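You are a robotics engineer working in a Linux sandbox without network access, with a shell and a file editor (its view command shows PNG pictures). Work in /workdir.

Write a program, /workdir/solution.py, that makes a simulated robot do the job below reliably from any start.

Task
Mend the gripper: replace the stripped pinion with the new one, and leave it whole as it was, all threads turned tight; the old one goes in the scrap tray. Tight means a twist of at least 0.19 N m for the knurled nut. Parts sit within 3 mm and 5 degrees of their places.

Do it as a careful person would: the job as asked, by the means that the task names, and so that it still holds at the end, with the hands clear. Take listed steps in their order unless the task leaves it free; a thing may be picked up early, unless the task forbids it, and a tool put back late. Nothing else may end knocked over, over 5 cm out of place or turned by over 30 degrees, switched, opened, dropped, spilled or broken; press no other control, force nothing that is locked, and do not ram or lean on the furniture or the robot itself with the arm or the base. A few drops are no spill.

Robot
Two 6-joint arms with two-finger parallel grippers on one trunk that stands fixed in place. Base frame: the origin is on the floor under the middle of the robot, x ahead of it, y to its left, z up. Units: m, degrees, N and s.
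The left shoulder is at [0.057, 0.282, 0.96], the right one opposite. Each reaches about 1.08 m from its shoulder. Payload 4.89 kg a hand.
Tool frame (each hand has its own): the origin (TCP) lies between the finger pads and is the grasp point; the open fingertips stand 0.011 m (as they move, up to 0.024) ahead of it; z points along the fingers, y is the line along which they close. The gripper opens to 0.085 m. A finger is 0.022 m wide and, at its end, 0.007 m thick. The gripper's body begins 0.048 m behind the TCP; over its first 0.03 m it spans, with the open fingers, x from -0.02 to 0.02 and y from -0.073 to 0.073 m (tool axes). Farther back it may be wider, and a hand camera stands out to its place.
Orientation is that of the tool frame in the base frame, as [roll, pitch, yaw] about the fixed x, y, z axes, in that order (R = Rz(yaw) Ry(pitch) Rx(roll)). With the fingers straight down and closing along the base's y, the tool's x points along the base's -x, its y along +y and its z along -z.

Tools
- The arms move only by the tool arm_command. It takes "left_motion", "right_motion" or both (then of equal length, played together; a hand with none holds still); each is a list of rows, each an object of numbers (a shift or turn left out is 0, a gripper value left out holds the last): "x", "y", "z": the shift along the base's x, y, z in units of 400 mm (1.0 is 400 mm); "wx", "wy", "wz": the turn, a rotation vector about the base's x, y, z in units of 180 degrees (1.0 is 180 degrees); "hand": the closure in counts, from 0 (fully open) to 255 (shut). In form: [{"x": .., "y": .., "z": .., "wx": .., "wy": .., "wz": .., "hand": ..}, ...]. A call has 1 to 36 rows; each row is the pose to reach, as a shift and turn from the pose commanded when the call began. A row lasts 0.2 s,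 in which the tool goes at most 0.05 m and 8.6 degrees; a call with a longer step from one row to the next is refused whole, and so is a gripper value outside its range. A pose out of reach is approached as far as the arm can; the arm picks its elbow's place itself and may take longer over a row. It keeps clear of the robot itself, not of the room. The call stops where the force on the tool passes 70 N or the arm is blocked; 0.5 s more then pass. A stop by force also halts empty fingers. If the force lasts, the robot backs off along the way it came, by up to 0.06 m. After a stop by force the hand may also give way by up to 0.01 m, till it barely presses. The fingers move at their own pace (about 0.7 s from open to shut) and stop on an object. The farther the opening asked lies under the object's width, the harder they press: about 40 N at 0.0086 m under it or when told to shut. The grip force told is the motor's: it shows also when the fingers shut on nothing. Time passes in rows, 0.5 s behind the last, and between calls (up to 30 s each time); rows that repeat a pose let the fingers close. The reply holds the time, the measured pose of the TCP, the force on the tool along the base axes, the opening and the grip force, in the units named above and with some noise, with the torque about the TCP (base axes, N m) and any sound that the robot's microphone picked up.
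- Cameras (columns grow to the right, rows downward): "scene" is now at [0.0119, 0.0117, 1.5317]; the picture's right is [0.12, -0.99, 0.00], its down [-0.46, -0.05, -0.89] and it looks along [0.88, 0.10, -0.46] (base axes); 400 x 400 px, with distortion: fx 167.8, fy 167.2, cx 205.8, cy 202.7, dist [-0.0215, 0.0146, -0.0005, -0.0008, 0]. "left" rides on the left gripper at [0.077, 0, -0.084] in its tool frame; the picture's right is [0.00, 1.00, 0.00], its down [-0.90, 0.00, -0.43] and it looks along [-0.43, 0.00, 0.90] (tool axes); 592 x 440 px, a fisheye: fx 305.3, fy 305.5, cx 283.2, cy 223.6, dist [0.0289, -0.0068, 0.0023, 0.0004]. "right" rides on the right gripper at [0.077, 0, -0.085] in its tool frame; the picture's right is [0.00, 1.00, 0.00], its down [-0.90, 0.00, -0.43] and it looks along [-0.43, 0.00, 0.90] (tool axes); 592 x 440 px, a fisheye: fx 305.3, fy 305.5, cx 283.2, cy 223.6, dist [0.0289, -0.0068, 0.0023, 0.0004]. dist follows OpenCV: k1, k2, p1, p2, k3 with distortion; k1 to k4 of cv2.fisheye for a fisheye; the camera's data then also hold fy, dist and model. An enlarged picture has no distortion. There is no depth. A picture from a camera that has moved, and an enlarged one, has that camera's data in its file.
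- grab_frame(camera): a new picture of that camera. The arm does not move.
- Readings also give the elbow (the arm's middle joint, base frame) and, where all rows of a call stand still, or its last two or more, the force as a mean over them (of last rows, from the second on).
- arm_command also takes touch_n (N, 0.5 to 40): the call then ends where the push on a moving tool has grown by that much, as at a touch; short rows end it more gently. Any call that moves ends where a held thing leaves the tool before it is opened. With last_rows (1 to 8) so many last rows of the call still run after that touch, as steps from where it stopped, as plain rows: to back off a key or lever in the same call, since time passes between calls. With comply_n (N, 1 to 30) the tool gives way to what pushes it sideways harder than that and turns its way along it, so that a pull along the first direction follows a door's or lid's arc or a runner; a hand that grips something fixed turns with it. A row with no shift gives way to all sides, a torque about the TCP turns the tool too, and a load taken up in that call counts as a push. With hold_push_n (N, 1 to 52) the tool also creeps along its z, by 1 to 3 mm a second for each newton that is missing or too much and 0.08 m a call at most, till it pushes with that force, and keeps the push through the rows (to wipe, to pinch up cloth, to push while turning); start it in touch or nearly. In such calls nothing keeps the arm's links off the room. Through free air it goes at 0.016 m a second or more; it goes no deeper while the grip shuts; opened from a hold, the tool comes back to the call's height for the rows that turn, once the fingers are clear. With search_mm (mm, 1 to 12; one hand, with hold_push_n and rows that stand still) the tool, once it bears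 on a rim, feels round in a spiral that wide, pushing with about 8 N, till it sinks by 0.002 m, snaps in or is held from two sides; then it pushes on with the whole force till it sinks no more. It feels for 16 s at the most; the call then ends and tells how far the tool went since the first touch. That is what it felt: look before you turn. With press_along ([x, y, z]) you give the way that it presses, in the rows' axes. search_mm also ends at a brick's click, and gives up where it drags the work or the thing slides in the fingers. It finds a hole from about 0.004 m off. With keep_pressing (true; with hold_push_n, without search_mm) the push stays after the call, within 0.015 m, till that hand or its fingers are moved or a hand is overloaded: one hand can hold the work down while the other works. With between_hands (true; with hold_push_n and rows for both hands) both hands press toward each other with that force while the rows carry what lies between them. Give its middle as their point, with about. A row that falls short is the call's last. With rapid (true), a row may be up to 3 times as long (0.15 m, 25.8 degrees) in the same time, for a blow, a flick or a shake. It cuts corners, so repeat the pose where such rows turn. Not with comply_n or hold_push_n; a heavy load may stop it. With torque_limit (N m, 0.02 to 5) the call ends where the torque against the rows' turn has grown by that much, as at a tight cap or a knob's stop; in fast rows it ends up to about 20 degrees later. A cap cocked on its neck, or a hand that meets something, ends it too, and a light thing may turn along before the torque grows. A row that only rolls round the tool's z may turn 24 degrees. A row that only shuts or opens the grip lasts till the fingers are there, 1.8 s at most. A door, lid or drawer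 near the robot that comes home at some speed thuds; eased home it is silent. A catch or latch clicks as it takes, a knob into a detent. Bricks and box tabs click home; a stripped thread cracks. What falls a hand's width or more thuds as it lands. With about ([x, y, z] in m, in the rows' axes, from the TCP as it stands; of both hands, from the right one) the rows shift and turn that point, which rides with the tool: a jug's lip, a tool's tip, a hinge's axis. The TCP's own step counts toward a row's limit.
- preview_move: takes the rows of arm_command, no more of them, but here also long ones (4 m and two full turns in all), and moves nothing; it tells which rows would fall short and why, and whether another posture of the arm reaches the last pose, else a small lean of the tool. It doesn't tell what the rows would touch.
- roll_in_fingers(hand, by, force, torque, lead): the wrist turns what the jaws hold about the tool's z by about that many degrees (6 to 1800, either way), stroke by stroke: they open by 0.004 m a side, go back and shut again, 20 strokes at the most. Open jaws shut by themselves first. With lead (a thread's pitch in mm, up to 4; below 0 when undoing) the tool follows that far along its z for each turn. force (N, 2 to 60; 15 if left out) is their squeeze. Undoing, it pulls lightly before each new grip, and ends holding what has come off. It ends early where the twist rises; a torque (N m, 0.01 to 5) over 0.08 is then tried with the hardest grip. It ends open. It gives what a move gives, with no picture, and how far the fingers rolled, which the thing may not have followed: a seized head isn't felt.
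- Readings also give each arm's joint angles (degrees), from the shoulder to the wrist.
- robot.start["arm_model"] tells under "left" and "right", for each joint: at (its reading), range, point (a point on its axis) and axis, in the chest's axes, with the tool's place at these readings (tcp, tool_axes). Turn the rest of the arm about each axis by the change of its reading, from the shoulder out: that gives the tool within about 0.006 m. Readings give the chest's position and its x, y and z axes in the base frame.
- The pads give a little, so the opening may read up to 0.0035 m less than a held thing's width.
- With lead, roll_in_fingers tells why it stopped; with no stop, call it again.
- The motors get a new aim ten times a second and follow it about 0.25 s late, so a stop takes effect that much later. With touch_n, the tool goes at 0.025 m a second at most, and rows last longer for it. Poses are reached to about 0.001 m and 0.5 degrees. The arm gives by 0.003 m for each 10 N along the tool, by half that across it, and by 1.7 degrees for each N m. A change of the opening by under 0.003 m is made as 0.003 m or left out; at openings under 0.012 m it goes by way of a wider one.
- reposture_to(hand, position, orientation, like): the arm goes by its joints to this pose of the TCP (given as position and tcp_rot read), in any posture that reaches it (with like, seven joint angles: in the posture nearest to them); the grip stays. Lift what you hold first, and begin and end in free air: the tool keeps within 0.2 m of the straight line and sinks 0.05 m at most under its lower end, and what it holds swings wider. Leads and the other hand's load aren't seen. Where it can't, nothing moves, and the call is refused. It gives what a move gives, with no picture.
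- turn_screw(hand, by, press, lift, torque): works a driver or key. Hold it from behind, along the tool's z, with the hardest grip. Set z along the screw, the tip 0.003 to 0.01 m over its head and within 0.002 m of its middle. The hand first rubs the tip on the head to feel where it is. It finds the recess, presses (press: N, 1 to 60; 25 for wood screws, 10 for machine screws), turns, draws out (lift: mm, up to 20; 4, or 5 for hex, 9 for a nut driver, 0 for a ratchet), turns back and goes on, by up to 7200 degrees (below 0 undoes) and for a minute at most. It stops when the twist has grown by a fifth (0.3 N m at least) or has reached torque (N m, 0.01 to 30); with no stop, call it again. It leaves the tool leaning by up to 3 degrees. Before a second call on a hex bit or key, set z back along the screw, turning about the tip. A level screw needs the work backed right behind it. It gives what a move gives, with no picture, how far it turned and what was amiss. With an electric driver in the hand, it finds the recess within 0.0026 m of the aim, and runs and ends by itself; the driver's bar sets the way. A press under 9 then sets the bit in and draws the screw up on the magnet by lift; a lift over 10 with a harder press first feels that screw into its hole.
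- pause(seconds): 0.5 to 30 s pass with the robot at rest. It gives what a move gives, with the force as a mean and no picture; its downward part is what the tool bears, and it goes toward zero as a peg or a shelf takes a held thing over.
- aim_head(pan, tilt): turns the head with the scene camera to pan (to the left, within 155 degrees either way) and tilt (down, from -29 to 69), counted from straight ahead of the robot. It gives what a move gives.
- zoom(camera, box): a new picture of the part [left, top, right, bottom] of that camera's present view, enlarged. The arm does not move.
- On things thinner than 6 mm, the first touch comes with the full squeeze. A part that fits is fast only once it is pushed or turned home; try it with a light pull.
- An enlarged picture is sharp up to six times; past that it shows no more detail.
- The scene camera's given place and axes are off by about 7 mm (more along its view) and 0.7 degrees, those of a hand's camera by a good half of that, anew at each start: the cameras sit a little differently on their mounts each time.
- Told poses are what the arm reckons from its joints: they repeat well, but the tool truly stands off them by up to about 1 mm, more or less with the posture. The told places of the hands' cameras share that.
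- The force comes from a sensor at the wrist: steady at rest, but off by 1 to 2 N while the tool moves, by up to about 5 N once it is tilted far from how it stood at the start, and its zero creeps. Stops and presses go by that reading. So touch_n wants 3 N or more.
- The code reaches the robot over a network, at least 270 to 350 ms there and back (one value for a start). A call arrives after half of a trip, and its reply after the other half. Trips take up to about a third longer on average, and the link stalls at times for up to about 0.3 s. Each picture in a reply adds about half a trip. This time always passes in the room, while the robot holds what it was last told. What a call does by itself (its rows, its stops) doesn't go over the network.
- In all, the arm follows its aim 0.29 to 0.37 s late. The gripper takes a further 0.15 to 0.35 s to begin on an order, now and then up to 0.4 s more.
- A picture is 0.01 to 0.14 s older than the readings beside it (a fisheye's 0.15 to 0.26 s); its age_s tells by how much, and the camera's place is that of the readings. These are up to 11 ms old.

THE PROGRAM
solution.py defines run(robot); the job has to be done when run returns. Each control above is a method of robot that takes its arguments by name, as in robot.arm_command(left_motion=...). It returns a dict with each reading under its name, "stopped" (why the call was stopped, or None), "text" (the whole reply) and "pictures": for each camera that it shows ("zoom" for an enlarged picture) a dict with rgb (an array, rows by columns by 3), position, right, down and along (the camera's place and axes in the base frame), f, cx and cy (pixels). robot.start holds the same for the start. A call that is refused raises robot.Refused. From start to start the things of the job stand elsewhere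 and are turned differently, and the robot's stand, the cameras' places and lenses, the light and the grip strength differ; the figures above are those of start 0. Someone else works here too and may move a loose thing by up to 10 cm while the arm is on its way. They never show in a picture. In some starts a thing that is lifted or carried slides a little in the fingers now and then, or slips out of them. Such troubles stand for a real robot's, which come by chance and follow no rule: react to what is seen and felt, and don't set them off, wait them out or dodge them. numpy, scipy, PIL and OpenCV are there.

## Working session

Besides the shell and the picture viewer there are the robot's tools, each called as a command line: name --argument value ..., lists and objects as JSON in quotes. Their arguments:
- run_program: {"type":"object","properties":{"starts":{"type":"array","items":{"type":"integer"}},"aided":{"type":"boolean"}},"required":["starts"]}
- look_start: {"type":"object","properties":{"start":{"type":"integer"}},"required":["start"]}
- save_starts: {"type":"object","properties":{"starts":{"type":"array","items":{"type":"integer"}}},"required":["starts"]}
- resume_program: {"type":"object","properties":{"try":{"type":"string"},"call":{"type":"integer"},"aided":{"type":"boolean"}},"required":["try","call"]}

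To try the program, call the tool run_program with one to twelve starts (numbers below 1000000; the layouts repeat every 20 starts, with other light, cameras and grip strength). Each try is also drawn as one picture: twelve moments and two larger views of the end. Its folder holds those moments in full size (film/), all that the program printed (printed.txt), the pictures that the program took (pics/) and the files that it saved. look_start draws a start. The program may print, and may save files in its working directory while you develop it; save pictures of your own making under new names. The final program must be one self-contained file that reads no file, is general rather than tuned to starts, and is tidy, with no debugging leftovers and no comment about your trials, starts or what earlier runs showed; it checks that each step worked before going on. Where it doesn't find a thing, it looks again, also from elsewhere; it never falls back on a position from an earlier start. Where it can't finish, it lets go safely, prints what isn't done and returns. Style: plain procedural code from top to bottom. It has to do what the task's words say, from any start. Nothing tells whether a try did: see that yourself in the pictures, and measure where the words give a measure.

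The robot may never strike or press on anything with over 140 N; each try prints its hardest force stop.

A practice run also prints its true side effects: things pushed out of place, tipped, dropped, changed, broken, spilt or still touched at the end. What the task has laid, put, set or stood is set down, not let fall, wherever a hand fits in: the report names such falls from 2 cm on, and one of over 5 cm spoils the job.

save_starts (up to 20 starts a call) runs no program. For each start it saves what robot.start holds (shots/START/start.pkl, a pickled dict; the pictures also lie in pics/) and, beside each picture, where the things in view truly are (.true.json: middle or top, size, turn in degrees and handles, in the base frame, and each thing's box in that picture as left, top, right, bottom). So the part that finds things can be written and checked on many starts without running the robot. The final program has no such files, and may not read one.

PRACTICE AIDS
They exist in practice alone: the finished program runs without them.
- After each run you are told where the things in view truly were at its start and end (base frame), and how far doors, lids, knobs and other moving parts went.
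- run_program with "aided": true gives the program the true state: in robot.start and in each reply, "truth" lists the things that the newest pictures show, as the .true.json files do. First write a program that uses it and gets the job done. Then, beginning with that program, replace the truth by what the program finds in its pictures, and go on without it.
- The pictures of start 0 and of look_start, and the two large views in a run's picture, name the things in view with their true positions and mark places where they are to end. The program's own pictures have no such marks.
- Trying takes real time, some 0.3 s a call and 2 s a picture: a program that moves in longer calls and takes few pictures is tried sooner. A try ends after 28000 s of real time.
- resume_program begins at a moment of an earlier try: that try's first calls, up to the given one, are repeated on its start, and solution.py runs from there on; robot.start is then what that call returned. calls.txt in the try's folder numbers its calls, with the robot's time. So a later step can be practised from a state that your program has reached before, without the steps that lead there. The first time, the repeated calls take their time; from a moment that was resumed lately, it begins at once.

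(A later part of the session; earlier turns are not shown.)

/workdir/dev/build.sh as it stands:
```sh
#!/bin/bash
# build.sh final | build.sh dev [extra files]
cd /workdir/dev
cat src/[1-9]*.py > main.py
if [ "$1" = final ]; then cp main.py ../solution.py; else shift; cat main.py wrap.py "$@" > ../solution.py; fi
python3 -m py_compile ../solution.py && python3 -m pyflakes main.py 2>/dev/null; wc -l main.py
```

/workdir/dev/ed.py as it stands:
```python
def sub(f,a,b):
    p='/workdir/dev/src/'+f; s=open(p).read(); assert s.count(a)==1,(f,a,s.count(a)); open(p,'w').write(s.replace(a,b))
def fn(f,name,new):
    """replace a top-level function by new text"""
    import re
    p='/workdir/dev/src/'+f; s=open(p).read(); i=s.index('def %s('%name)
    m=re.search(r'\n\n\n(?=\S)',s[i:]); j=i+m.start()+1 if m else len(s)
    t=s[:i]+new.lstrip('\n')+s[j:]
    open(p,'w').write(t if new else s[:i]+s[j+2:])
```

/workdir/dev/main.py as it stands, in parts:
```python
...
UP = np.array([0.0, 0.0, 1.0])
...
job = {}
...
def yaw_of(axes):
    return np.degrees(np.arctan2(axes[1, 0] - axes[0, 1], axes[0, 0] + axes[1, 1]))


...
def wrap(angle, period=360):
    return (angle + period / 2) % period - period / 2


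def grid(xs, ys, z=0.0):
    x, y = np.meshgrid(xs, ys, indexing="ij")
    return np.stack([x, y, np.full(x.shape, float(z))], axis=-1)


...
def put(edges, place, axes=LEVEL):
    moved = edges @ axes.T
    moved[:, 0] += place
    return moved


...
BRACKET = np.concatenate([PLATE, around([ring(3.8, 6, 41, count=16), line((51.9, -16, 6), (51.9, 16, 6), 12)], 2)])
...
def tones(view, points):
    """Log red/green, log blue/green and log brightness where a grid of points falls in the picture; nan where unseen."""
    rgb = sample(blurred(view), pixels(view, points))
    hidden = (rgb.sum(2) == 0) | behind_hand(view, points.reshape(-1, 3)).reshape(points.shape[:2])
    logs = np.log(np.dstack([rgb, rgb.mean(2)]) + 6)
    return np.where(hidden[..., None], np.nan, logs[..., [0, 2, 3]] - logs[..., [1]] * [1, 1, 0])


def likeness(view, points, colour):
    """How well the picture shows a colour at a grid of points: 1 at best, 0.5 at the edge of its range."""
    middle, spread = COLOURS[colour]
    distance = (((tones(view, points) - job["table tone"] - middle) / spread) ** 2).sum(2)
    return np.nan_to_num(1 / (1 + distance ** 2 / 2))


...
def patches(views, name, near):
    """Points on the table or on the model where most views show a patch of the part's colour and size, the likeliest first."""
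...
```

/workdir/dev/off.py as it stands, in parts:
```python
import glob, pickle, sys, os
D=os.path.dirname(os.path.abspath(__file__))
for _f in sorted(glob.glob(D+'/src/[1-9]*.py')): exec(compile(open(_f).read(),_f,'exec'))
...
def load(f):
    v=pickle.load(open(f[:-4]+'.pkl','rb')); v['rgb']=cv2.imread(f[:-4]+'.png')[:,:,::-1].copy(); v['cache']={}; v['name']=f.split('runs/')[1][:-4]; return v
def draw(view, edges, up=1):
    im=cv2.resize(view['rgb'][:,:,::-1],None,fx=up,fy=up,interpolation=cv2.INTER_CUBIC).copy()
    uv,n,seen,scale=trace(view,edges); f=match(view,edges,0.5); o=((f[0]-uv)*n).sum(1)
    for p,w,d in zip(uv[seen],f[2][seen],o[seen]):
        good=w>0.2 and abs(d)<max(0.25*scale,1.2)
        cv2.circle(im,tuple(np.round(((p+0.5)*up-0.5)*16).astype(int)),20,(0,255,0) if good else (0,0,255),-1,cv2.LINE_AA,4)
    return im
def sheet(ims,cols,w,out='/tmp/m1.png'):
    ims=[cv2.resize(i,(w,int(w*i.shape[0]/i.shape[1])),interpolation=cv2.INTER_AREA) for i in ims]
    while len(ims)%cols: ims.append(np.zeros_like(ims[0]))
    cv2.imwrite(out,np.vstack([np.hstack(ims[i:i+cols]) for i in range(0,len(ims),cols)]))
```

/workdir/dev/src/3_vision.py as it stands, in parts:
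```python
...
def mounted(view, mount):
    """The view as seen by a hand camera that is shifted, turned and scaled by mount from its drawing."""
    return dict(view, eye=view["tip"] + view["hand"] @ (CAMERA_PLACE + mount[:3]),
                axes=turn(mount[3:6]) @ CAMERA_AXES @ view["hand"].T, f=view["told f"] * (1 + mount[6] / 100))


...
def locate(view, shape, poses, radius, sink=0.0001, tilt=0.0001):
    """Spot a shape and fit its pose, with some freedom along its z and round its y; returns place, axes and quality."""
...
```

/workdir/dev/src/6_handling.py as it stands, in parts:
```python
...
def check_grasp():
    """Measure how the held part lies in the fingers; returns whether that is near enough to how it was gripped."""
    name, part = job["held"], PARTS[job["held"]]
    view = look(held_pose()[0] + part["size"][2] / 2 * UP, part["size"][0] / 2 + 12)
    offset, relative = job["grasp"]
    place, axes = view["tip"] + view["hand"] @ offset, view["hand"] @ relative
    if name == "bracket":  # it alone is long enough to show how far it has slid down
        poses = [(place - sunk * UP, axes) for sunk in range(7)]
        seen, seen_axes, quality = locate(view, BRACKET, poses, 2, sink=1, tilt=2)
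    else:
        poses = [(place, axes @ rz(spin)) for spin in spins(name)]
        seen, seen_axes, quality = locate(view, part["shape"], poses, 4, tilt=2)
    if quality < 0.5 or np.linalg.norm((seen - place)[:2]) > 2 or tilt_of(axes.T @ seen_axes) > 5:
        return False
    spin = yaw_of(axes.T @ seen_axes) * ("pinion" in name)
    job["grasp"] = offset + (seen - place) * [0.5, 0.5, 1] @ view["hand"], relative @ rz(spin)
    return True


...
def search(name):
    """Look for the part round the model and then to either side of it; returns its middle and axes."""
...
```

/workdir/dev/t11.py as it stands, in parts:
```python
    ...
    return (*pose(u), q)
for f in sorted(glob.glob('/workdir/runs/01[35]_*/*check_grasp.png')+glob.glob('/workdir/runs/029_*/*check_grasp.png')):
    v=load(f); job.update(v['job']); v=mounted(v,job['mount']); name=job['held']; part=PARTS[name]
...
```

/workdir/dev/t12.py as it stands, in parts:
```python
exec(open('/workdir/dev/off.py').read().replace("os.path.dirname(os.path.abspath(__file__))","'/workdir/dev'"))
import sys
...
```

View /tmp/m1.png

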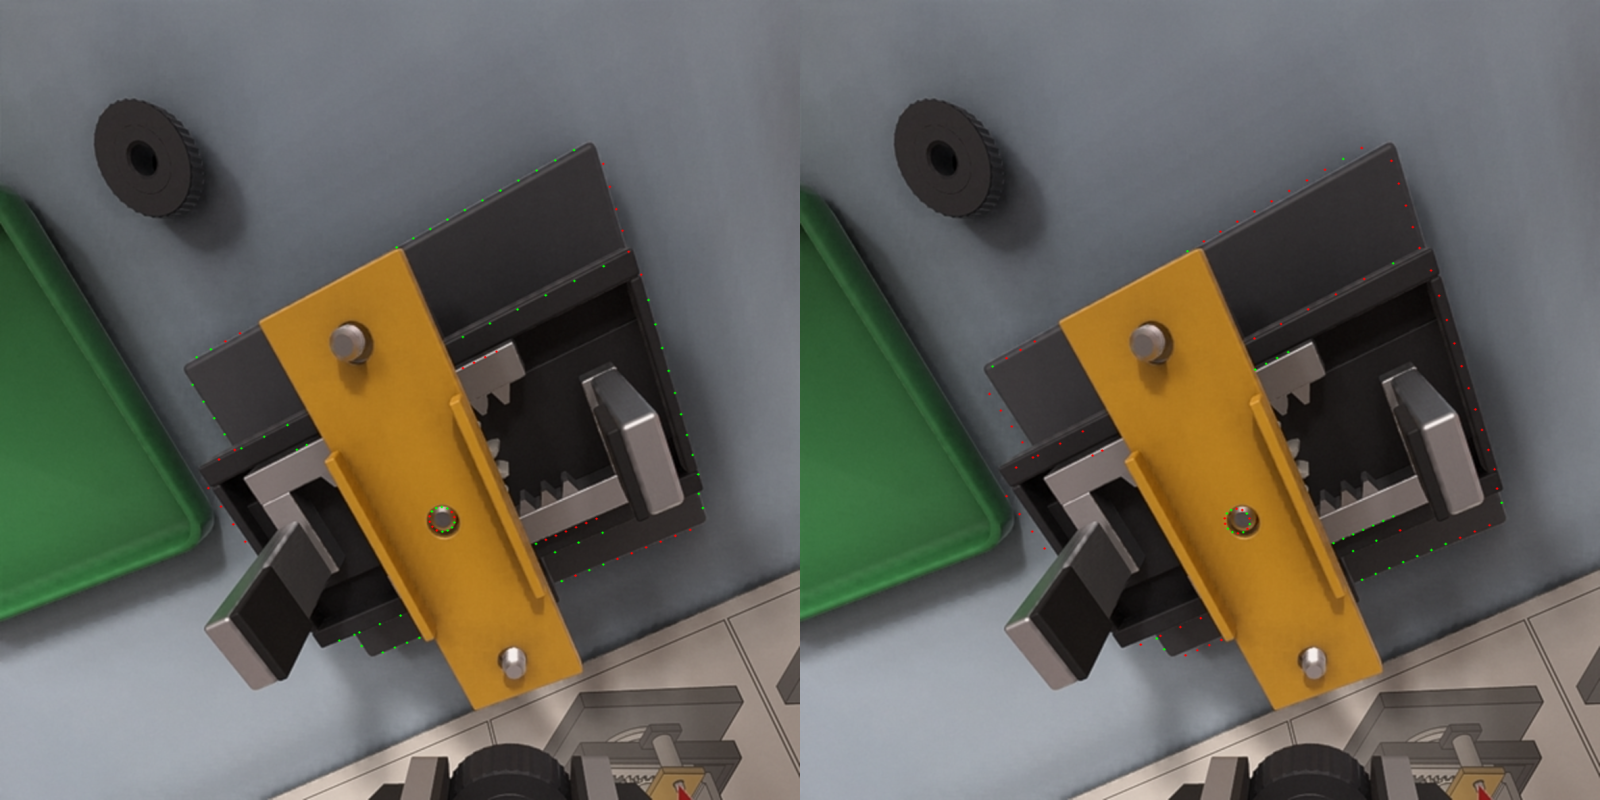

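```bash
cd /workdir; cat > dev/t13.py <<'E'
exec(open('/workdir/dev/off.py').read().replace("os.path.dirname(os.path.abspath(__file__))","'/workdir/dev'"))
for f in sorted(glob.glob('/workdir/runs/029_*/*check_grasp.png')):
    v=load(f); job.update(v['job']); v=mounted(v,job['mount']); name=job['held']
    if name!='bracket': continue
    offset, relative = job["grasp"]
    place, axes = v["tip"] + v["hand"] @ offset, v["hand"] @ relative
    s,a,q=locate(v, BRACKET, [(place - k*UP, axes) for k in range(7)], 2, sink=1, tilt=2)
    print(v['name'], 'model yaw %.1f'%yaw_of(job['model'][1]), 'spin %.1f'%wrap(yaw_of(v['hand'].T@a),180), 'rel %.1f'%wrap(yaw_of(relative),180), np.round(s-place,1), round(q,2), np.round(job['mount'],2))
E
OMP_NUM_THREADS=1 python3 dev/t13.py; for r in runs/029_*; do echo -n "$r: "; awk '/> onto_peg/{m=1;s=$3} m&&/< probe/{s=s" "$NF} /(<|!) onto_peg/{m=0; sub(/onto_peg\(/,"",s); sub(/,R[^ ]*/,"",s); sub(/nut|pinion/,"",s); printf "[%s] ", s}' $r/log.txt; echo; done | cut -c1-200
```

```text
029_start104/v040_check_grasp model yaw -0.6 spin -0.6 rel 0.0 [ 0.1  0.  -0.3] 0.67 [-0.15  2.51  0.56 -0.12  0.24 -0.26 -1.33]
029_start40/v046_check_grasp model yaw -1.2 spin -0.9 rel 0.0 [ 0.8  0.3 -1.5] 0.72 [-0.6   3.25 -0.43  0.35  1.09 -1.28 -1.85]
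029_start42/v042_check_grasp model yaw -0.3 spin -0.3 rel 0.0 [-0.5 -0.  -0.4] 0.78 [ 1.14 -1.03 -1.31 -0.11 -0.29 -0.23 -1.38]
029_start45/v045_check_grasp model yaw -0.4 spin -0.2 rel -0.0 [0.1 0.2 0.1] 0.72 [ 2.85  6.17 -6.23  0.09  0.39 -0.28 -0.7 ]
029_start46/v038_check_grasp model yaw -0.8 spin -0.8 rel 0.0 [-0.5 -0.1 -1. ] 0.74 [ 1.8   5.3  -8.62  0.2   0.38 -0.35 -1.73]
029_start52/v038_check_grasp model yaw 1.4 spin 0.9 rel 0.0 [-0.4 -0.1 -0.7] 0.71 [-2.26  0.47 -2.35  0.53 -1.12  0.57 -0.71]
029_start53/v045_check_grasp model yaw 0.7 spin 0.6 rel 0.0 [ 0.3 -0.2 -0.1] 0.68 [ 2.43 -0.5  -8.4  -0.21 -0.48  0.56 -1.26]
029_start54/v038_check_grasp model yaw -1.0 spin -0.9 rel 0.0 [-1.3  0.3 -0.9] 0.74 [ 2.18  0.74 -7.45 -0.01  0.64 -1.09 -0.91]
029_start55/v038_check_grasp model yaw -1.0 spin -1.2 rel 0.0 [-0.1  0.1  0. ] 0.71 [ 2.5   6.11 -3.8  -0.2   0.37 -0.82 -0.8 ]
029_start56/v038_check_grasp model yaw -0.0 spin -0.2 rel 0.0 [ 0.9  0.2 -3.7] 0.69 [ 3.05  1.56 -0.49 -0.23  0.24 -0.18 -0.98]
029_start56/v042_check_grasp model yaw -0.0 spin -0.0 rel 0.0 [ 0.3  0.2 -4.1] 0.67 [ 3.05  1.56 -0.49 -0.23  0.24 -0.18 -0.98]
029_start56/v046_check_grasp model yaw -0.0 spin -0.2 rel 0.0 [ 0.2  0.1 -0.5] 0.7 [ 3.05  1.56 -0.49 -0.23  0.24 -0.18 -0.98]
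029_start57/v038_check_grasp model yaw -0.7 spin -0.5 rel 0.0 [-0.4  0.2 -0.4] 0.7 [-3.12  1.58 -0.04  0.04  0.72 -0.64 -1.15]
029_start59/v038_check_grasp model yaw 0.4 spin 0.2 rel -0.0 [-0.1  0.1 -0.5] 0.71 [ 3.15  1.01 -7.68 -0.07 -0.16  0.46 -1.09]
runs/029_start104: [new 0.1] [collar 0.301] [bracket -0.0997] [far 1.4] [near 1] 
runs/029_start40: [new 0.0751] [collar 0.2] [bracket -0.1] [far 1.18] [near 0.801] 
runs/029_start42: [new -0.4] [new -0.0998] [collar -0.3] [bracket 0.4] [far 1.3] [near 1.1] 
runs/029_start45: [new -0.0998] [collar -0.0994] [bracket -0.499] [far 0.801] [near 0.8] 
runs/029_start46: [new 1.7] [collar -0.4] [bracket 0.6] [far 1.1] [near 0.5] 
runs/029_start52: [new 0.6] [collar 0.000431] [bracket 0.1] [far 1.5] [near 0.9] 
runs/029_start53: [new -0.299] [collar -0.599] [bracket -0.4] [far 0.534] [near 0.9] 
runs/029_start54: [new 0.22] [collar 0.000108] [bracket 0.2] [far 1.07] [near 0.9] 
runs/029_start55: [new -0.3] [collar -0.3] [bracket 1.1] [far 1.33] [near 0.8] 
runs/029_start56: [new 2.5 -0.4] [collar -0.3] [bracket 5.7 5.8 -0.4] [bracket -0.3] [far 0.8] [near 0.9] 
runs/029_start57: [new 0.113] [collar -0.2] [bracket 0.000144] [far 0.688] [near 1.2] 
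runs/029_start59: [new 0.2] [collar 0.1] [bracket 0.000252] [far 1.2] [near 1.8] 
```

```bash
cd /workdir/dev; python3 - <<'E'
from ed import *
sub('6_handling.py','''spin = yaw_of(axes.T @ seen_axes) * ("pinion" in name)''','''spin = yaw_of(axes.T @ seen_axes) * (name in ("bracket", "new pinion"))''')
E
./build.sh dev
```

```text
1331 main.py
```

run_program --starts '[60,61,62,63,64,65,66,67,68,69,70,71]' --aided true

```text
start 60: the program ran to its end; ended at 953 s after 439 calls; force stops 0; side effects: none; picture: runs/031_start60/film.png
truly, at the start (base frame, m): rack jaw middle [0.884, 0.06, 0.817], turned -90.0 degrees; rack jaw middle [0.87, 0.04, 0.817], turned 90.0 degrees; new pinion middle [0.811, -0.096, 0.754], turned -94.0 degrees; shaft bracket middle [0.877, 0.05, 0.823], turned -90.0 degrees; grip scrap top [0.877, 0.24, 0.744], turned -90.0 degrees; planet gear middle [0.827, -0.267, 0.755], turned -90.0 degrees; spares tray middle [0.811, -0.096, 0.749], turned -94.0 degrees; motor driver middle [0.822, 0.425, 0.758], turned -90.0 degrees; hand knob middle [0.82, -0.465, 0.758], turned 0.0 degrees; planet gear middle [0.907, -0.267, 0.755], turned -90.0 degrees; control board middle [0.837, 0.495, 0.758], turned -90.0 degrees; ring gear board middle [0.907, -0.365, 0.744], turned -90.0 degrees
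truly, at the end (base frame, m): rack jaw middle [0.884, 0.06, 0.817], turned -90.0 degrees; rack jaw middle [0.869, 0.041, 0.817], turned 90.0 degrees; new pinion middle [0.877, 0.05, 0.795], turned 179.0 degrees; brass collar middle [0.876, 0.05, 0.811], turned -91.0 degrees; shaft bracket middle [0.876, 0.051, 0.823], turned 90.0 degrees; knurled nut middle [0.836, 0.05, 0.83], turned 74.0 degrees; knurled nut middle [0.918, 0.05, 0.83], turned 102.0 degrees; stripped pinion middle [0.869, 0.23, 0.754], turned 78.0 degrees; grip scrap top [0.877, 0.24, 0.744], turned -90.0 degrees
The gripper is mended and the stripped pinion is in the scrap tray.

start 61: the program ran to its end; ended at 833 s after 361 calls; force stops 0; side effects: none; picture: runs/031_start61/film.png
truly, at the start (base frame, m): rack jaw middle [0.784, 0.06, 0.817], turned -90.0 degrees; rack jaw middle [0.77, 0.04, 0.817], turned 90.0 degrees; new pinion middle [0.766, -0.104, 0.754], turned -86.0 degrees; shaft bracket middle [0.777, 0.05, 0.823], turned -90.0 degrees; knurled nut middle [0.736, 0.05, 0.83], turned -90.0 degrees; knurled nut middle [0.818, 0.05, 0.83], turned -90.0 degrees; stripped pinion middle [0.777, 0.049, 0.795], turned 0.0 degrees; grip scrap top [0.777, 0.24, 0.744], turned -90.0 degrees; scrap tray middle [0.777, 0.24, 0.749], turned -90.0 degrees; motor driver middle [0.722, 0.425, 0.758], turned -90.0 degrees; range sensor middle [0.792, 0.38, 0.763], turned -90.0 degrees; control board middle [0.737, 0.495, 0.758], turned -90.0 degrees; gripper body middle [0.777, 0.05, 0.785], turned -90.0 degrees; beacon middle [0.807, 0.47, 0.762], turned -90.0 degrees; rover wheel middle [0.882, 0.377, 0.756], turned -90.0 degrees; module board middle [0.807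, 0.47, 0.744], turned -90.0 degrees
truly, at the end (base frame, m): rack jaw middle [0.784, 0.061, 0.817], turned -89.0 degrees; rack jaw middle [0.77, 0.039, 0.817], turned 90.0 degrees; new pinion middle [0.777, 0.05, 0.795], turned -179.0 degrees; brass collar middle [0.777, 0.05, 0.811], turned -90.0 degrees; shaft bracket middle [0.777, 0.05, 0.823], turned -90.0 degrees; knurled nut middle [0.736, 0.05, 0.83], turned 110.0 degrees; knurled nut middle [0.818, 0.05, 0.83], turned 105.0 degrees; stripped pinion middle [0.768, 0.233, 0.754], turned 75.0 degrees; grip scrap top [0.777, 0.24, 0.744], turned -90.0 degrees; hand knob middle [0.72, -0.465, 0.758], turned 0.0 degrees; motor driver middle [0.722, 0.425, 0.758], turned -90.0 degrees
The gripper is mended and the stripped pinion is in the scrap tray.

start 62: the program ran to its end; ended at 858 s after 366 calls; force stops 0; side effects: none; picture: runs/031_start62/film.png
truly, at the start (base frame, m): rack jaw middle [0.734, 0.06, 0.817], turned -90.0 degrees; rack jaw middle [0.72, 0.04, 0.817], turned 90.0 degrees; new pinion middle [0.726, -0.148, 0.754], turned -91.0 degrees; shaft bracket middle [0.727, 0.05, 0.823], turned -90.0 degrees; knurled nut middle [0.686, 0.05, 0.83], turned -90.0 degrees; knurled nut middle [0.768, 0.05, 0.83], turned -90.0 degrees; stripped pinion middle [0.727, 0.049, 0.795], turned 0.0 degrees; grip scrap top [0.727, 0.24, 0.744], turned -90.0 degrees; motor driver middle [0.672, 0.425, 0.758], turned -90.0 degrees; range sensor middle [0.742, 0.38, 0.763], turned -90.0 degrees; control board middle [0.687, 0.495, 0.758], turned -90.0 degrees; beacon middle [0.757, 0.47, 0.762], turned -90.0 degrees; planet gear middle [0.677, -0.267, 0.755], turned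 -90.0 degrees; module board middle [0.757, 0.47, 0.744], turned -90.0 degrees; scrap tray middle [0.727, 0.24, 0.749], turned -90.0 degrees; battery pack middle [0.692, 0.57, 0.758], turned -90.0 degrees
truly, at the end (base frame, m): rack jaw middle [0.734, 0.061, 0.817], turned -90.0 degrees; rack jaw middle [0.72, 0.04, 0.817], turned 90.0 degrees; new pinion middle [0.727, 0.05, 0.795], turned 179.0 degrees; shaft bracket middle [0.727, 0.051, 0.823], turned -91.0 degrees; knurled nut middle [0.686, 0.051, 0.83], turned 100.0 degrees; knurled nut middle [0.768, 0.05, 0.83], turned 77.0 degrees; stripped pinion middle [0.718, 0.233, 0.754], turned 75.0 degrees; grip scrap top [0.727, 0.24, 0.744], turned -90.0 degrees; hand knob middle [0.67, -0.465, 0.758], turned 0.0 degrees; motor driver middle [0.672, 0.425, 0.758], turned -90.0 degrees; control board middle [0.687, 0.495, 0.758], turned -90.0 degrees; battery pack middle [0.692, 0.57, 0.758], turned -90.0 degrees
The gripper is mended and the stripped pinion is in the scrap tray.

start 63: the program ran to its end; ended at 875 s after 383 calls; force stops 0; side effects: none; picture: runs/031_start63/film.png
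truly, at the start (base frame, m): rack jaw middle [0.784, 0.06, 0.817], turned -90.0 degrees; rack jaw middle [0.77, 0.04, 0.817], turned 90.0 degrees; new pinion middle [0.734, -0.11, 0.754], turned -70.0 degrees; shaft bracket middle [0.777, 0.05, 0.823], turned -90.0 degrees; knurled nut middle [0.736, 0.05, 0.83], turned -90.0 degrees; knurled nut middle [0.818, 0.05, 0.83], turned -90.0 degrees; stripped pinion middle [0.777, 0.049, 0.795], turned 0.0 degrees; grip scrap top [0.777, 0.24, 0.744], turned -90.0 degrees; motor driver middle [0.722, 0.425, 0.758], turned -90.0 degrees; planet gear middle [0.727, -0.267, 0.755], turned -90.0 degrees; range sensor middle [0.792, 0.38, 0.763], turned -90.0 degrees; spares tray middle [0.734, -0.11, 0.749], turned -70.0 degrees; scrap tray middle [0.777, 0.24, 0.749], turned -90.0 degrees; control board middle [0.737, 0.495, 0.758], turned -90.0 degrees; beacon middle [0.807, 0.47, 0.762], turned -90.0 degrees; planet gear middle [0.807, -0.267, 0.755], turned -90.0 degrees
truly, at the end (base frame, m): rack jaw middle [0.784, 0.061, 0.817], turned -90.0 degrees; rack jaw middle [0.77, 0.04, 0.817], turned 90.0 degrees; new pinion middle [0.777, 0.05, 0.795], turned -154.0 degrees; brass collar middle [0.777, 0.05, 0.811], turned -90.0 degrees; shaft bracket middle [0.778, 0.049, 0.823], turned -90.0 degrees; knurled nut middle [0.736, 0.05, 0.83], turned 71.0 degrees; knurled nut middle [0.818, 0.05, 0.83], turned 101.0 degrees; stripped pinion middle [0.767, 0.233, 0.754], turned 74.0 degrees; grip scrap top [0.777, 0.24, 0.744], turned -90.0 degrees; hand knob middle [0.72, -0.465, 0.758], turned 0.0 degrees; motor driver middle [0.722, 0.425, 0.758], turned -90.0 degrees
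Trying again: the fingers missed the bracket.
The gripper is mended and the stripped pinion is in the scrap tray.

start 64: the program ran to its end; ended at 833 s after 355 calls; force stops 0; side effects: none; picture: runs/031_start64/film.png
truly, at the start (base frame, m): rack jaw middle [0.784, -0.09, 0.817], turned -90.0 degrees; rack jaw middle [0.77, -0.11, 0.817], turned 90.0 degrees; new pinion middle [0.74, -0.308, 0.754], turned -89.0 degrees; shaft bracket middle [0.777, -0.1, 0.823], turned -90.0 degrees; knurled nut middle [0.736, -0.1, 0.83], turned -90.0 degrees; knurled nut middle [0.818, -0.1, 0.83], turned -90.0 degrees; stripped pinion middle [0.777, -0.101, 0.795], turned 0.0 degrees; grip scrap top [0.777, 0.09, 0.744], turned -90.0 degrees; spares tray middle [0.74, -0.308, 0.749], turned -89.0 degrees; planet gear middle [0.727, -0.417, 0.755], turned -90.0 degrees; motor driver middle [0.722, 0.275, 0.758], turned -90.0 degrees; planet gear middle [0.807, -0.417, 0.755], turned -90.0 degrees; range sensor middle [0.792, 0.23, 0.763], turned -90.0 degrees; scrap tray middle [0.777, 0.09, 0.749], turned -90.0 degrees; control board middle [0.737, 0.345, 0.758], turned -90.0 degrees; planet gear middle [0.887, -0.417, 0.755], turned -90.0 degrees
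truly, at the end (base frame, m): rack jaw middle [0.784, -0.09, 0.817], turned -90.0 degrees; rack jaw middle [0.769, -0.111, 0.817], turned 90.0 degrees; new pinion middle [0.777, -0.1, 0.795], turned 0.0 degrees; brass collar middle [0.777, -0.1, 0.811], turned -90.0 degrees; shaft bracket middle [0.776, -0.1, 0.823], turned -90.0 degrees; knurled nut middle [0.736, -0.1, 0.83], turned 89.0 degrees; knurled nut middle [0.818, -0.1, 0.83], turned 100.0 degrees; stripped pinion middle [0.764, 0.082, 0.754], turned -55.0 degrees; grip scrap top [0.777, 0.09, 0.744], turned -90.0 degrees; planet gear middle [0.727, -0.417, 0.755], turned -90.0 degrees
The gripper is mended and the stripped pinion is in the scrap tray.

start 65: the program ran to its end; ended at 819 s after 372 calls; force stops 0; side effects: none; picture: runs/031_start65/film.png
truly, at the start (base frame, m): rack jaw middle [0.784, -0.09, 0.817], turned -90.0 degrees; rack jaw middle [0.77, -0.11, 0.817], turned 90.0 degrees; new pinion middle [0.766, -0.264, 0.754], turned -91.0 degrees; shaft bracket middle [0.777, -0.1, 0.823], turned -90.0 degrees; knurled nut middle [0.736, -0.1, 0.83], turned -90.0 degrees; knurled nut middle [0.818, -0.1, 0.83], turned -90.0 degrees; stripped pinion middle [0.777, -0.101, 0.795], turned 0.0 degrees; grip scrap top [0.777, 0.09, 0.744], turned -90.0 degrees; planet gear middle [0.727, -0.417, 0.755], turned -90.0 degrees; spares tray middle [0.766, -0.264, 0.749], turned -91.0 degrees; planet gear middle [0.807, -0.417, 0.755], turned -90.0 degrees; motor driver middle [0.722, 0.275, 0.758], turned -90.0 degrees; control board middle [0.737, 0.345, 0.758], turned -90.0 degrees; range sensor middle [0.792, 0.23, 0.763], turned -90.0 degrees; gripper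 body middle [0.777, -0.1, 0.785], turned -90.0 degrees; planet gear middle [0.887, -0.417, 0.755], turned -90.0 degrees
truly, at the end (base frame, m): rack jaw middle [0.784, -0.09, 0.817], turned -90.0 degrees; rack jaw middle [0.77, -0.111, 0.817], turned 90.0 degrees; new pinion middle [0.777, -0.1, 0.795], turned -1.0 degrees; brass collar middle [0.777, -0.1, 0.811], turned -91.0 degrees; shaft bracket middle [0.776, -0.1, 0.823], turned -90.0 degrees; knurled nut middle [0.736, -0.1, 0.83], turned 91.0 degrees; knurled nut middle [0.818, -0.1, 0.83], turned 109.0 degrees; stripped pinion middle [0.766, 0.082, 0.754], turned -54.0 degrees; grip scrap top [0.777, 0.09, 0.744], turned -90.0 degrees; planet gear middle [0.727, -0.417, 0.755], turned -90.0 degrees
The gripper is mended and the stripped pinion is in the scrap tray.

start 66: the program ran to its end; ended at 804 s after 357 calls; force stops 0; side effects: none; picture: runs/031_start66/film.png
truly, at the start (base frame, m): rack jaw middle [0.784, 0.01, 0.817], turned -90.0 degrees; rack jaw middle [0.77, -0.01, 0.817], turned 90.0 degrees; new pinion middle [0.736, -0.168, 0.754], turned -93.0 degrees; shaft bracket middle [0.777, 0.0, 0.823], turned -90.0 degrees; grip scrap top [0.777, 0.19, 0.744], turned -90.0 degrees; spares tray middle [0.736, -0.168, 0.749], turned -93.0 degrees; planet gear middle [0.727, -0.317, 0.755], turned -90.0 degrees; planet gear middle [0.807, -0.317, 0.755], turned -90.0 degrees; gripper body middle [0.777, 0.0, 0.785], turned -90.0 degrees; scrap tray middle [0.777, 0.19, 0.749], turned -90.0 degrees; motor driver middle [0.722, 0.375, 0.758], turned -90.0 degrees; range sensor middle [0.792, 0.33, 0.763], turned -90.0 degrees
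truly, at the end (base frame, m): rack jaw middle [0.784, 0.01, 0.817], turned -90.0 degrees; rack jaw middle [0.77, -0.011, 0.817], turned 90.0 degrees; new pinion middle [0.777, 0.0, 0.795], turned 1.0 degrees; brass collar middle [0.778, 0.0, 0.811], turned -79.0 degrees; shaft bracket middle [0.777, 0.0, 0.823], turned -91.0 degrees; knurled nut middle [0.736, 0.0, 0.83], turned 100.0 degrees; knurled nut middle [0.818, 0.0, 0.83], turned 91.0 degrees; stripped pinion middle [0.765, 0.18, 0.754], turned -49.0 degrees; grip scrap top [0.777, 0.19, 0.744], turned -90.0 degrees; hand knob middle [0.72, -0.515, 0.758], turned 0.0 degrees
The gripper is mended and the stripped pinion is in the scrap tray.

start 67: the program ran to its end; ended at 905 s after 399 calls; force stops 0; side effects: none; picture: runs/031_start67/film.png
truly, at the start (base frame, m): rack jaw middle [0.834, -0.04, 0.817], turned -90.0 degrees; rack jaw middle [0.82, -0.06, 0.817], turned 90.0 degrees; new pinion middle [0.821, -0.228, 0.754], turned -106.0 degrees; shaft bracket middle [0.827, -0.05, 0.823], turned -90.0 degrees; knurled nut middle [0.868, -0.05, 0.83], turned -90.0 degrees; grip scrap top [0.827, 0.14, 0.744], turned -90.0 degrees; planet gear middle [0.777, -0.367, 0.755], turned -90.0 degrees; motor driver middle [0.772, 0.325, 0.758], turned -90.0 degrees; spares tray middle [0.821, -0.228, 0.749], turned -106.0 degrees; scrap tray middle [0.827, 0.14, 0.749], turned -90.0 degrees
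truly, at the end (base frame, m): rack jaw middle [0.834, -0.04, 0.817], turned -90.0 degrees; rack jaw middle [0.82, -0.061, 0.817], turned 90.0 degrees; new pinion middle [0.827, -0.05, 0.795], turned -26.0 degrees; brass collar middle [0.828, -0.05, 0.811], turned -124.0 degrees; shaft bracket middle [0.828, -0.05, 0.823], turned 90.0 degrees; knurled nut middle [0.786, -0.05, 0.83], turned 93.0 degrees; knurled nut middle [0.868, -0.05, 0.83], turned 81.0 degrees; stripped pinion middle [0.814, 0.131, 0.754], turned -55.0 degrees; grip scrap top [0.827, 0.14, 0.744], turned -90.0 degrees
Trying again: the collar slipped out of the fingers.
The gripper is mended and the stripped pinion is in the scrap tray.

start 68: the program ran to its end; ended at 2267 s after 615 calls; force stops 0; side effects: none; picture: runs/031_start68/film.png
truly, at the start (base frame, m): rack jaw middle [0.784, 0.11, 0.817], turned -90.0 degrees; rack jaw middle [0.77, 0.09, 0.817], turned 90.0 degrees; new pinion middle [0.759, -0.082, 0.754], turned -99.0 degrees; shaft bracket middle [0.777, 0.1, 0.823], turned -90.0 degrees; knurled nut middle [0.736, 0.1, 0.83], turned -90.0 degrees; knurled nut middle [0.818, 0.1, 0.83], turned -90.0 degrees; stripped pinion middle [0.777, 0.099, 0.795], turned 0.0 degrees; grip scrap top [0.777, 0.29, 0.744], turned -90.0 degrees; motor driver middle [0.722, 0.475, 0.758], turned -90.0 degrees; planet gear middle [0.727, -0.217, 0.755], turned -90.0 degrees; range sensor middle [0.792, 0.43, 0.763], turned -90.0 degrees; scrap tray middle [0.777, 0.29, 0.749], turned -90.0 degrees; control board middle [0.737, 0.545, 0.758], turned -90.0 degrees; planet gear middle [0.807, -0.217, 0.755], turned -90.0 degrees; spares tray middle [0.759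, -0.082, 0.749], turned -99.0 degrees; beacon middle [0.807, 0.52, 0.762], turned -90.0 degrees
truly, at the end (base frame, m): rack jaw middle [0.784, 0.11, 0.817], turned -90.0 degrees; rack jaw middle [0.77, 0.09, 0.817], turned 90.0 degrees; new pinion middle [0.759, -0.082, 0.754], turned -99.0 degrees; brass collar middle [0.701, 0.197, 0.745], turned 0.0 degrees; shaft bracket middle [0.652, 0.199, 0.746], turned -179.0 degrees; knurled nut middle [0.679, 0.053, 0.747], turned 135.0 degrees; knurled nut middle [0.677, 0.11, 0.747], turned 141.0 degrees; stripped pinion middle [0.767, 0.282, 0.754], turned 78.0 degrees; grip scrap top [0.777, 0.29, 0.744], turned -90.0 degrees; motor driver middle [0.722, 0.475, 0.758], turned -90.0 degrees; hand knob middle [0.72, -0.415, 0.758], turned 0.0 degrees
Trying again: there is no room to grip the new pinion.
Trying again: there is no room to grip the new pinion.
Trying again: there is no room to grip the new pinion.
Trying again: there is no room to grip the new pinion.
Trying again: there is no room to grip the new pinion.
Trying again: there is no room to grip the new pinion.
Trying again: there is no room to grip the new pinion.
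The job isn't done: the new pinion couldn't be brought to its place.
Still to do: fit the new pinion.
Still to do: fit the collar.
Still to do: fit the bracket.
Still to do: screw on the far nut.
Still to do: screw on the near nut.

start 69: the program ran to its end; ended at 909 s after 385 calls; force stops 0; side effects: none; picture: runs/031_start69/film.png
truly, at the start (base frame, m): rack jaw middle [0.784, 0.06, 0.817], turned -90.0 degrees; rack jaw middle [0.77, 0.04, 0.817], turned 90.0 degrees; new pinion middle [0.728, -0.139, 0.754], turned -68.0 degrees; shaft bracket middle [0.777, 0.05, 0.823], turned -90.0 degrees; knurled nut middle [0.736, 0.05, 0.83], turned -90.0 degrees; grip scrap top [0.777, 0.24, 0.744], turned -90.0 degrees; planet gear middle [0.727, -0.267, 0.755], turned -90.0 degrees; spares tray middle [0.728, -0.139, 0.749], turned -68.0 degrees; planet gear middle [0.807, -0.267, 0.755], turned -90.0 degrees; motor driver middle [0.722, 0.425, 0.758], turned -90.0 degrees; range sensor middle [0.792, 0.38, 0.763], turned -90.0 degrees; control board middle [0.737, 0.495, 0.758], turned -90.0 degrees; ring gear board middle [0.807, -0.365, 0.744], turned -90.0 degrees; hand knob middle [0.72, -0.465, 0.758], turned 0.0 degrees; scrap tray middle [0.777, 0.24, 0.749], turned -90.0 degrees; gripper body middle [0.777, 0.05, 0.785], turned -90.0 degrees
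truly, at the end (base frame, m): rack jaw middle [0.784, 0.061, 0.817], turned -90.0 degrees; rack jaw middle [0.77, 0.04, 0.817], turned 90.0 degrees; new pinion middle [0.777, 0.05, 0.795], turned -153.0 degrees; brass collar middle [0.777, 0.05, 0.811], turned -90.0 degrees; shaft bracket middle [0.657, 0.154, 0.746], turned -2.0 degrees; knurled nut middle [0.678, 0.01, 0.747], turned 164.0 degrees; knurled nut middle [0.676, 0.065, 0.747], turned 165.0 degrees; stripped pinion middle [0.769, 0.228, 0.754], turned 77.0 degrees; grip scrap top [0.777, 0.24, 0.744], turned -90.0 degrees; hand knob middle [0.72, -0.465, 0.758], turned 0.0 degrees; motor driver middle [0.722, 0.425, 0.758], turned -90.0 degrees
Trying again: the bracket has shifted in the fingers.
Trying again: the bracket has shifted in the fingers.
Trying again: the bracket has shifted in the fingers.
Trying again: the bracket has shifted in the fingers.
Trying again: the bracket has shifted in the fingers.
Trying again: the bracket has shifted in the fingers.
Trying again: the bracket has shifted in the fingers.
The job isn't done: the bracket couldn't be brought to its place.
Still to do: fit the bracket.
Still to do: screw on the far nut.
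Still to do: screw on the near nut.

start 70: the program ran to its end; ended at 891 s after 404 calls; force stops 0; side effects: none; picture: runs/031_start70/film.png
truly, at the start (base frame, m): rack jaw middle [0.834, -0.04, 0.817], turned -90.0 degrees; rack jaw middle [0.82, -0.06, 0.817], turned 90.0 degrees; new pinion middle [0.801, -0.249, 0.754], turned -79.0 degrees; shaft bracket middle [0.827, -0.05, 0.823], turned -90.0 degrees; knurled nut middle [0.786, -0.05, 0.83], turned -90.0 degrees; knurled nut middle [0.868, -0.05, 0.83], turned -90.0 degrees; stripped pinion middle [0.827, -0.051, 0.795], turned 0.0 degrees; grip scrap top [0.827, 0.14, 0.744], turned -90.0 degrees; motor driver middle [0.772, 0.325, 0.758], turned -90.0 degrees; range sensor middle [0.842, 0.28, 0.763], turned -90.0 degrees; scrap tray middle [0.827, 0.14, 0.749], turned -90.0 degrees; control board middle [0.787, 0.395, 0.758], turned -90.0 degrees; planet gear middle [0.777, -0.367, 0.755], turned -90.0 degrees; beacon middle [0.857, 0.37, 0.762], turned -90.0 degrees; module board middle [0.857, 0.37, 0.744], turned -90.0 degrees; battery pack middle [0.792, 0.47, 0.758], turned -90.0 degrees
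truly, at the end (base frame, m): rack jaw middle [0.834, -0.04, 0.817], turned -90.0 degrees; rack jaw middle [0.82, -0.06, 0.817], turned 90.0 degrees; new pinion middle [0.827, -0.05, 0.795], turned 0.0 degrees; shaft bracket middle [0.827, -0.05, 0.823], turned -90.0 degrees; knurled nut middle [0.786, -0.05, 0.83], turned 92.0 degrees; knurled nut middle [0.868, -0.05, 0.83], turned 65.0 degrees; stripped pinion middle [0.814, 0.131, 0.754], turned -53.0 degrees; grip scrap top [0.827, 0.14, 0.744], turned -90.0 degrees
Trying again: the collar slipped out of the fingers.
Trying again: the bracket slipped out of the fingers.
The gripper is mended and the stripped pinion is in the scrap tray.

start 71: the program ran to its end; ended at 970 s after 390 calls; force stops 0; side effects: none; picture: runs/031_start71/film.png
truly, at the start (base frame, m): rack jaw middle [0.834, 0.11, 0.817], turned -90.0 degrees; rack jaw middle [0.82, 0.09, 0.817], turned 90.0 degrees; new pinion middle [0.753, -0.054, 0.754], turned -94.0 degrees; shaft bracket middle [0.827, 0.1, 0.823], turned -90.0 degrees; knurled nut middle [0.786, 0.1, 0.83], turned -90.0 degrees; knurled nut middle [0.868, 0.1, 0.83], turned -90.0 degrees; grip scrap top [0.827, 0.29, 0.744], turned -90.0 degrees; motor driver middle [0.772, 0.475, 0.758], turned -90.0 degrees; planet gear middle [0.777, -0.217, 0.755], turned -90.0 degrees; spares tray middle [0.753, -0.054, 0.749], turned -94.0 degrees; scrap tray middle [0.827, 0.29, 0.749], turned -90.0 degrees; range sensor middle [0.842, 0.43, 0.763], turned -90.0 degrees; control board middle [0.787, 0.545, 0.758], turned -90.0 degrees
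truly, at the end (base frame, m): rack jaw middle [0.834, 0.11, 0.817], turned -90.0 degrees; rack jaw middle [0.82, 0.089, 0.817], turned 91.0 degrees; new pinion middle [0.827, 0.1, 0.795], turned 180.0 degrees; brass collar middle [0.827, 0.1, 0.811], turned -90.0 degrees; shaft bracket middle [0.827, 0.099, 0.823], turned 90.0 degrees; knurled nut middle [0.786, 0.1, 0.83], turned 106.0 degrees; knurled nut middle [0.868, 0.1, 0.83], turned 74.0 degrees; stripped pinion middle [0.818, 0.282, 0.754], turned 81.0 degrees; grip scrap top [0.827, 0.29, 0.744], turned -90.0 degrees
The gripper is mended and the stripped pinion is in the scrap tray.
```

```bash
cd /workdir; grep -E "< (judge|patches|inspect|examine)|> examine|LOOK.*(examine|inspect)|< locate.*inspect" runs/031_start68/log.txt | sed -E 's/< (locate|judge|patches)\(.*\) = /< \1 = /; s/ +/ /g; s/\.[0-9]+(,|\])/\1/g' | sed -n 4,26p | cut -c1-140; echo; grep -A12 "> check_grasp" runs/031_start69/log.txt | grep -E "LOOK|< locate.*check|T shaft" | sed -E 's/< (locate)\(.*\} = /< \1 = /; s/ +/ /g' | cut -c1-120 | sed -n 7,18p; echo; for r in runs/031_*; do echo -n "$r: "; grep -m1 "< judge.*new pinion" $r/log.txt | sed -E 's/.* = \(([0-9.]+).*/\1/' | tr '\n' ' '; awk '/> (fit_part|screw_on)/{n=$0; sub(/.*\(/,"",n)} /> check_grasp/{m=1} m&&/< locate/{q=$NF; sub(/.*,/,"",q); printf "%s%s  ", substr(n,1,4), q; m=0} /> mesh_with_racks/{k=1;s=""} k&&/< probe/{s=s" "$NF} /(<|!) mesh_with_racks/{k=0; printf "[%s ]", s}' $r/log.txt; echo; done; for r in runs/029_*; do grep -m1 "< examine" $r/log.txt | sed -E 's/.* = \(([0-9.]+).*/\1/' | tr '\n' ' '; done
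```

```text
 401.8 < patches = ([887,440,750],[830,126,800],[836,98,840],[867,192,750],..24)
 401.8 > examine(new pinion,[887,440,750])
 406.8 LOOK v023_examine
 411.0 LOOK v024_examine
 415.1 LOOK v025_examine
 415.1 < judge = (0,[892,444,764],R(-107,80.0))
 415.1 > examine(new pinion,[830,126,800])
 441.2 LOOK v026_examine
 445.4 LOOK v027_examine
 449.7 LOOK v028_examine
 449.7 < judge = (0,[837,126,815],R(-171,100.7))
 449.7 > examine(new pinion,[836,98,840])
 475.0 LOOK v029_examine
 479.1 LOOK v030_examine
 483.3 LOOK v031_examine
 483.3 < judge = (0,[835,102,824],R(-162,101.1))
 511.8 < patches = ([837,30,800],[800,113,840],[871,38,750],[772,103,750],..16)
 511.8 > examine(new pinion,[837,30,800])
 516.7 LOOK v035_examine
 521.0 LOOK v036_examine
 525.1 LOOK v037_examine
 525.1 < judge = (0,[838,32,812],R(-159,101.1))
 525.1 > examine(new pinion,[800,113,840])

 585.0 LOOK v044_check_grasp
 585.0 T shaft bracket [776, 50, 875] yaw 88.0 tilt 0
 585.0 < locate = ([776.62,51.02,867.65],R(177.2,0.9),0.466)
 626.2 LOOK v048_check_grasp
 626.2 T shaft bracket [777, 49, 880] yaw -92.0 tilt 0
 626.2 < locate = ([776.84,50.37,871.8],R(-2.6,0.3),0.455)
 667.8 LOOK v052_check_grasp
 667.8 T shaft bracket [776, 50, 877] yaw 88.0 tilt 0
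 667.8 < locate = ([776.93,50.99,869.59],R(177.4,0.6),0.455)
 709.0 LOOK v056_check_grasp
 709.0 T shaft bracket [777, 50, 874] yaw -92.0 tilt 0
 709.0 < locate = ([777.61,50.72,866.36],R(-3.1,0.6),0.435)

runs/031_start60: 0.299 new 0.759)  [ 3.3 3.1 3 2.9 3.1 2.8 3 2.9 3 3 2.6 2.9 3.1 3.1 2.9 3.1 3.2 2.8 3.1 3 2.9 3 2.9 3.1 -0.402 ]coll0.959)  brac0.753)  far 0.915)  near0.831)  
runs/031_start61: 0.0197 new 0.738)  [ 0.499 ]coll0.893)  brac0.697)  far 0.859)  near0.775)  
runs/031_start62: 0.315 new 0.705)  [ 0.2 ]coll0.865)  brac0.753)  far 0.859)  near0.901)  
runs/031_start63: 0.299 new 0.734)  [ 0.0999 ]coll0.907)  brac0.781)  far 0.915)  near0.859)  
runs/031_start64: 0.268 new 0.786)  [ 0.198 ]coll0.92)  brac0.747)  far 0.901)  near0.972)  
runs/031_start65: 0.249 new 0.735)  [ -0.301 ]coll0.88)  brac0.702)  far 0.859)  near0.859)  
runs/031_start66: 0.306 new 0.819)  [ 3.1 0.301 ]coll0.947)  brac0.735)  far 0.859)  near0.845)  
runs/031_start67: 0.297 new 0.85)  [ 2.9 2.6 2.7 -0.0988 ]coll0.92)  brac0.73)  far 0.901)  near0.873)  
runs/031_start68: 0.0297 
runs/031_start69: 0.0384 new 0.8)  [ 0.801 ]coll0.907)  brac0.466)  brac0.455)  brac0.455)  brac0.435)  brac0.444)  brac0.438)  brac0.432)  
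runs/031_start70: 0.311 new 0.791)  [ 1 ]coll0.892)  brac0.719)  far 0.901)  near0.845)  
runs/031_start71: 0.0152 new 0.717)  [ 3.4 0.4 ]coll0.907)  brac0.809)  far 0.845)  near0.871)  
0.259 0.296 0.316 0.305 0.309 0.278 0.281 0.314 0.272 0.302 0.291 0.292 
```

```bash
cd /workdir; cat > dev/t14.py <<'E'
exec(open('/workdir/dev/off.py').read().replace("os.path.dirname(os.path.abspath(__file__))","'/workdir/dev'"))
ims=[]
for s in (68,69,61,71):
    fs=sorted(glob.glob('/workdir/runs/031_start%d/*search.png'%s))[:3]
    vs=[load(f) for f in fs]; job.update(vs[0]['job']); vs=[mounted(v,job['mount']) for v in vs]
    t=[1000*np.array(t['centre']) for v in vs for t in v['truth'] if t['name']=='new pinion'][0]
    print(s,t,'table tone',np.round(job['table tone'],2))
    for v in vs: print('  ',np.round(np.nanmedian(tones(v,t+grid(np.arange(-8,9,2),np.arange(-8,9,2))),axis=(0,1))-job['table tone'],2), likeness(v,t+grid(np.arange(-8,9,2),np.arange(-8,9,2)),'ivory').mean().round(2))
    ps=patches(vs,'new pinion',job['model'][0]); print('   rank',[i for i,p in enumerate(ps) if np.linalg.norm((p-t)[:2])<15], len(ps))
    if s in(68,69): ims+=[vs[0]['rgb'][:,:,::-1]]
v=load('/workdir/runs/031_start69/v048_check_grasp.png'); job.update(v['job']); v=mounted(v,job['mount'])
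offset, relative = job["grasp"]
place, axes = v["tip"] + v["hand"] @ offset, v["hand"] @ relative
s,a,q=locate(v, BRACKET, [(place - k*UP, axes) for k in range(7)], 2, sink=1, tilt=2)
print(np.round(job['mount'],2), yaw_of(job['model'][1]), yaw_of(v['hand']), np.round(s-place,1), yaw_of(axes.T@a), q)
ims+=[draw(v,put(BRACKET,place,axes)),draw(v,put(BRACKET,s,a))]
sheet(ims,2,600)
E
OMP_NUM_THREADS=1 python3 dev/t14.py; grep -E "< (calibrate|scan_for_model)|feel_nut_top =" runs/031_start69/log.txt | head -5 | sed -E 's/< (calibrate|scan_for_model)\((.*)\) = /< \1 = /' | cut -c1-150
```

```text
68 [759. -82. 754.] table tone [-0.09  0.04  4.86]
   [ 0.15 -0.16 -0.7 ] 0.15
   [ 0.13 -0.15 -0.71] 0.17
   [ 0.11 -0.14 -0.49] 0.38
   rank [16] 24
69 [ 728. -139.  754.] table tone [-0.03  0.05  4.9 ]
   [ 0.1  -0.14 -0.27] 0.62
   [ 0.1  -0.16 -0.41] 0.44
   [ 0.01 -0.25 -0.74] 0.2
   rank [2] 24
61 [ 766. -104.  754.] table tone [-0.1   0.09  5.17]
   [ 0.11 -0.13 -0.04] 0.94
   [ 0.1  -0.13 -0.14] 0.84
   [ 0.09 -0.14 -0.2 ] 0.77
   rank [1] 22
71 [753. -54. 754.] table tone [-0.04  0.04  4.9 ]
   [ 0.12 -0.14 -0.14] 0.8
   [ 0.11 -0.14 -0.23] 0.68
   [ 0.09 -0.16 -0.53] 0.4
   rank [1] 22
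[ 0.39  6.3   7.35  0.05  1.37 -1.5  -0.56] -2.1728866109200853 -2.1998254668532744 [-0.3  1.9  0.5] -0.3937104198654805 0.4550561797752809
   4.9 < scan_for_model = ((0.369,[763.74,47.06,740.0],R(0.0,0.0)),(0.314,[754.07,47.26,740.0],R(0.0,0.0)),(0.307,[804.59,-280.67,740.0],R(15.0,0.0)),
  13.2  < scan_for_model = ((0.436,[770.86,48.72,740.0],R(-3.0,0.0)),(0.411,[770.83,46.63,740.0],R(3.0,0.0)),(0.316,[767.51,47.87,740.0],R(0.0,0.0)),(
  29.4  < calibrate = 0.821
  41.8  < feel_nut_top = -0.9
  45.4  < calibrate = 0.82
```

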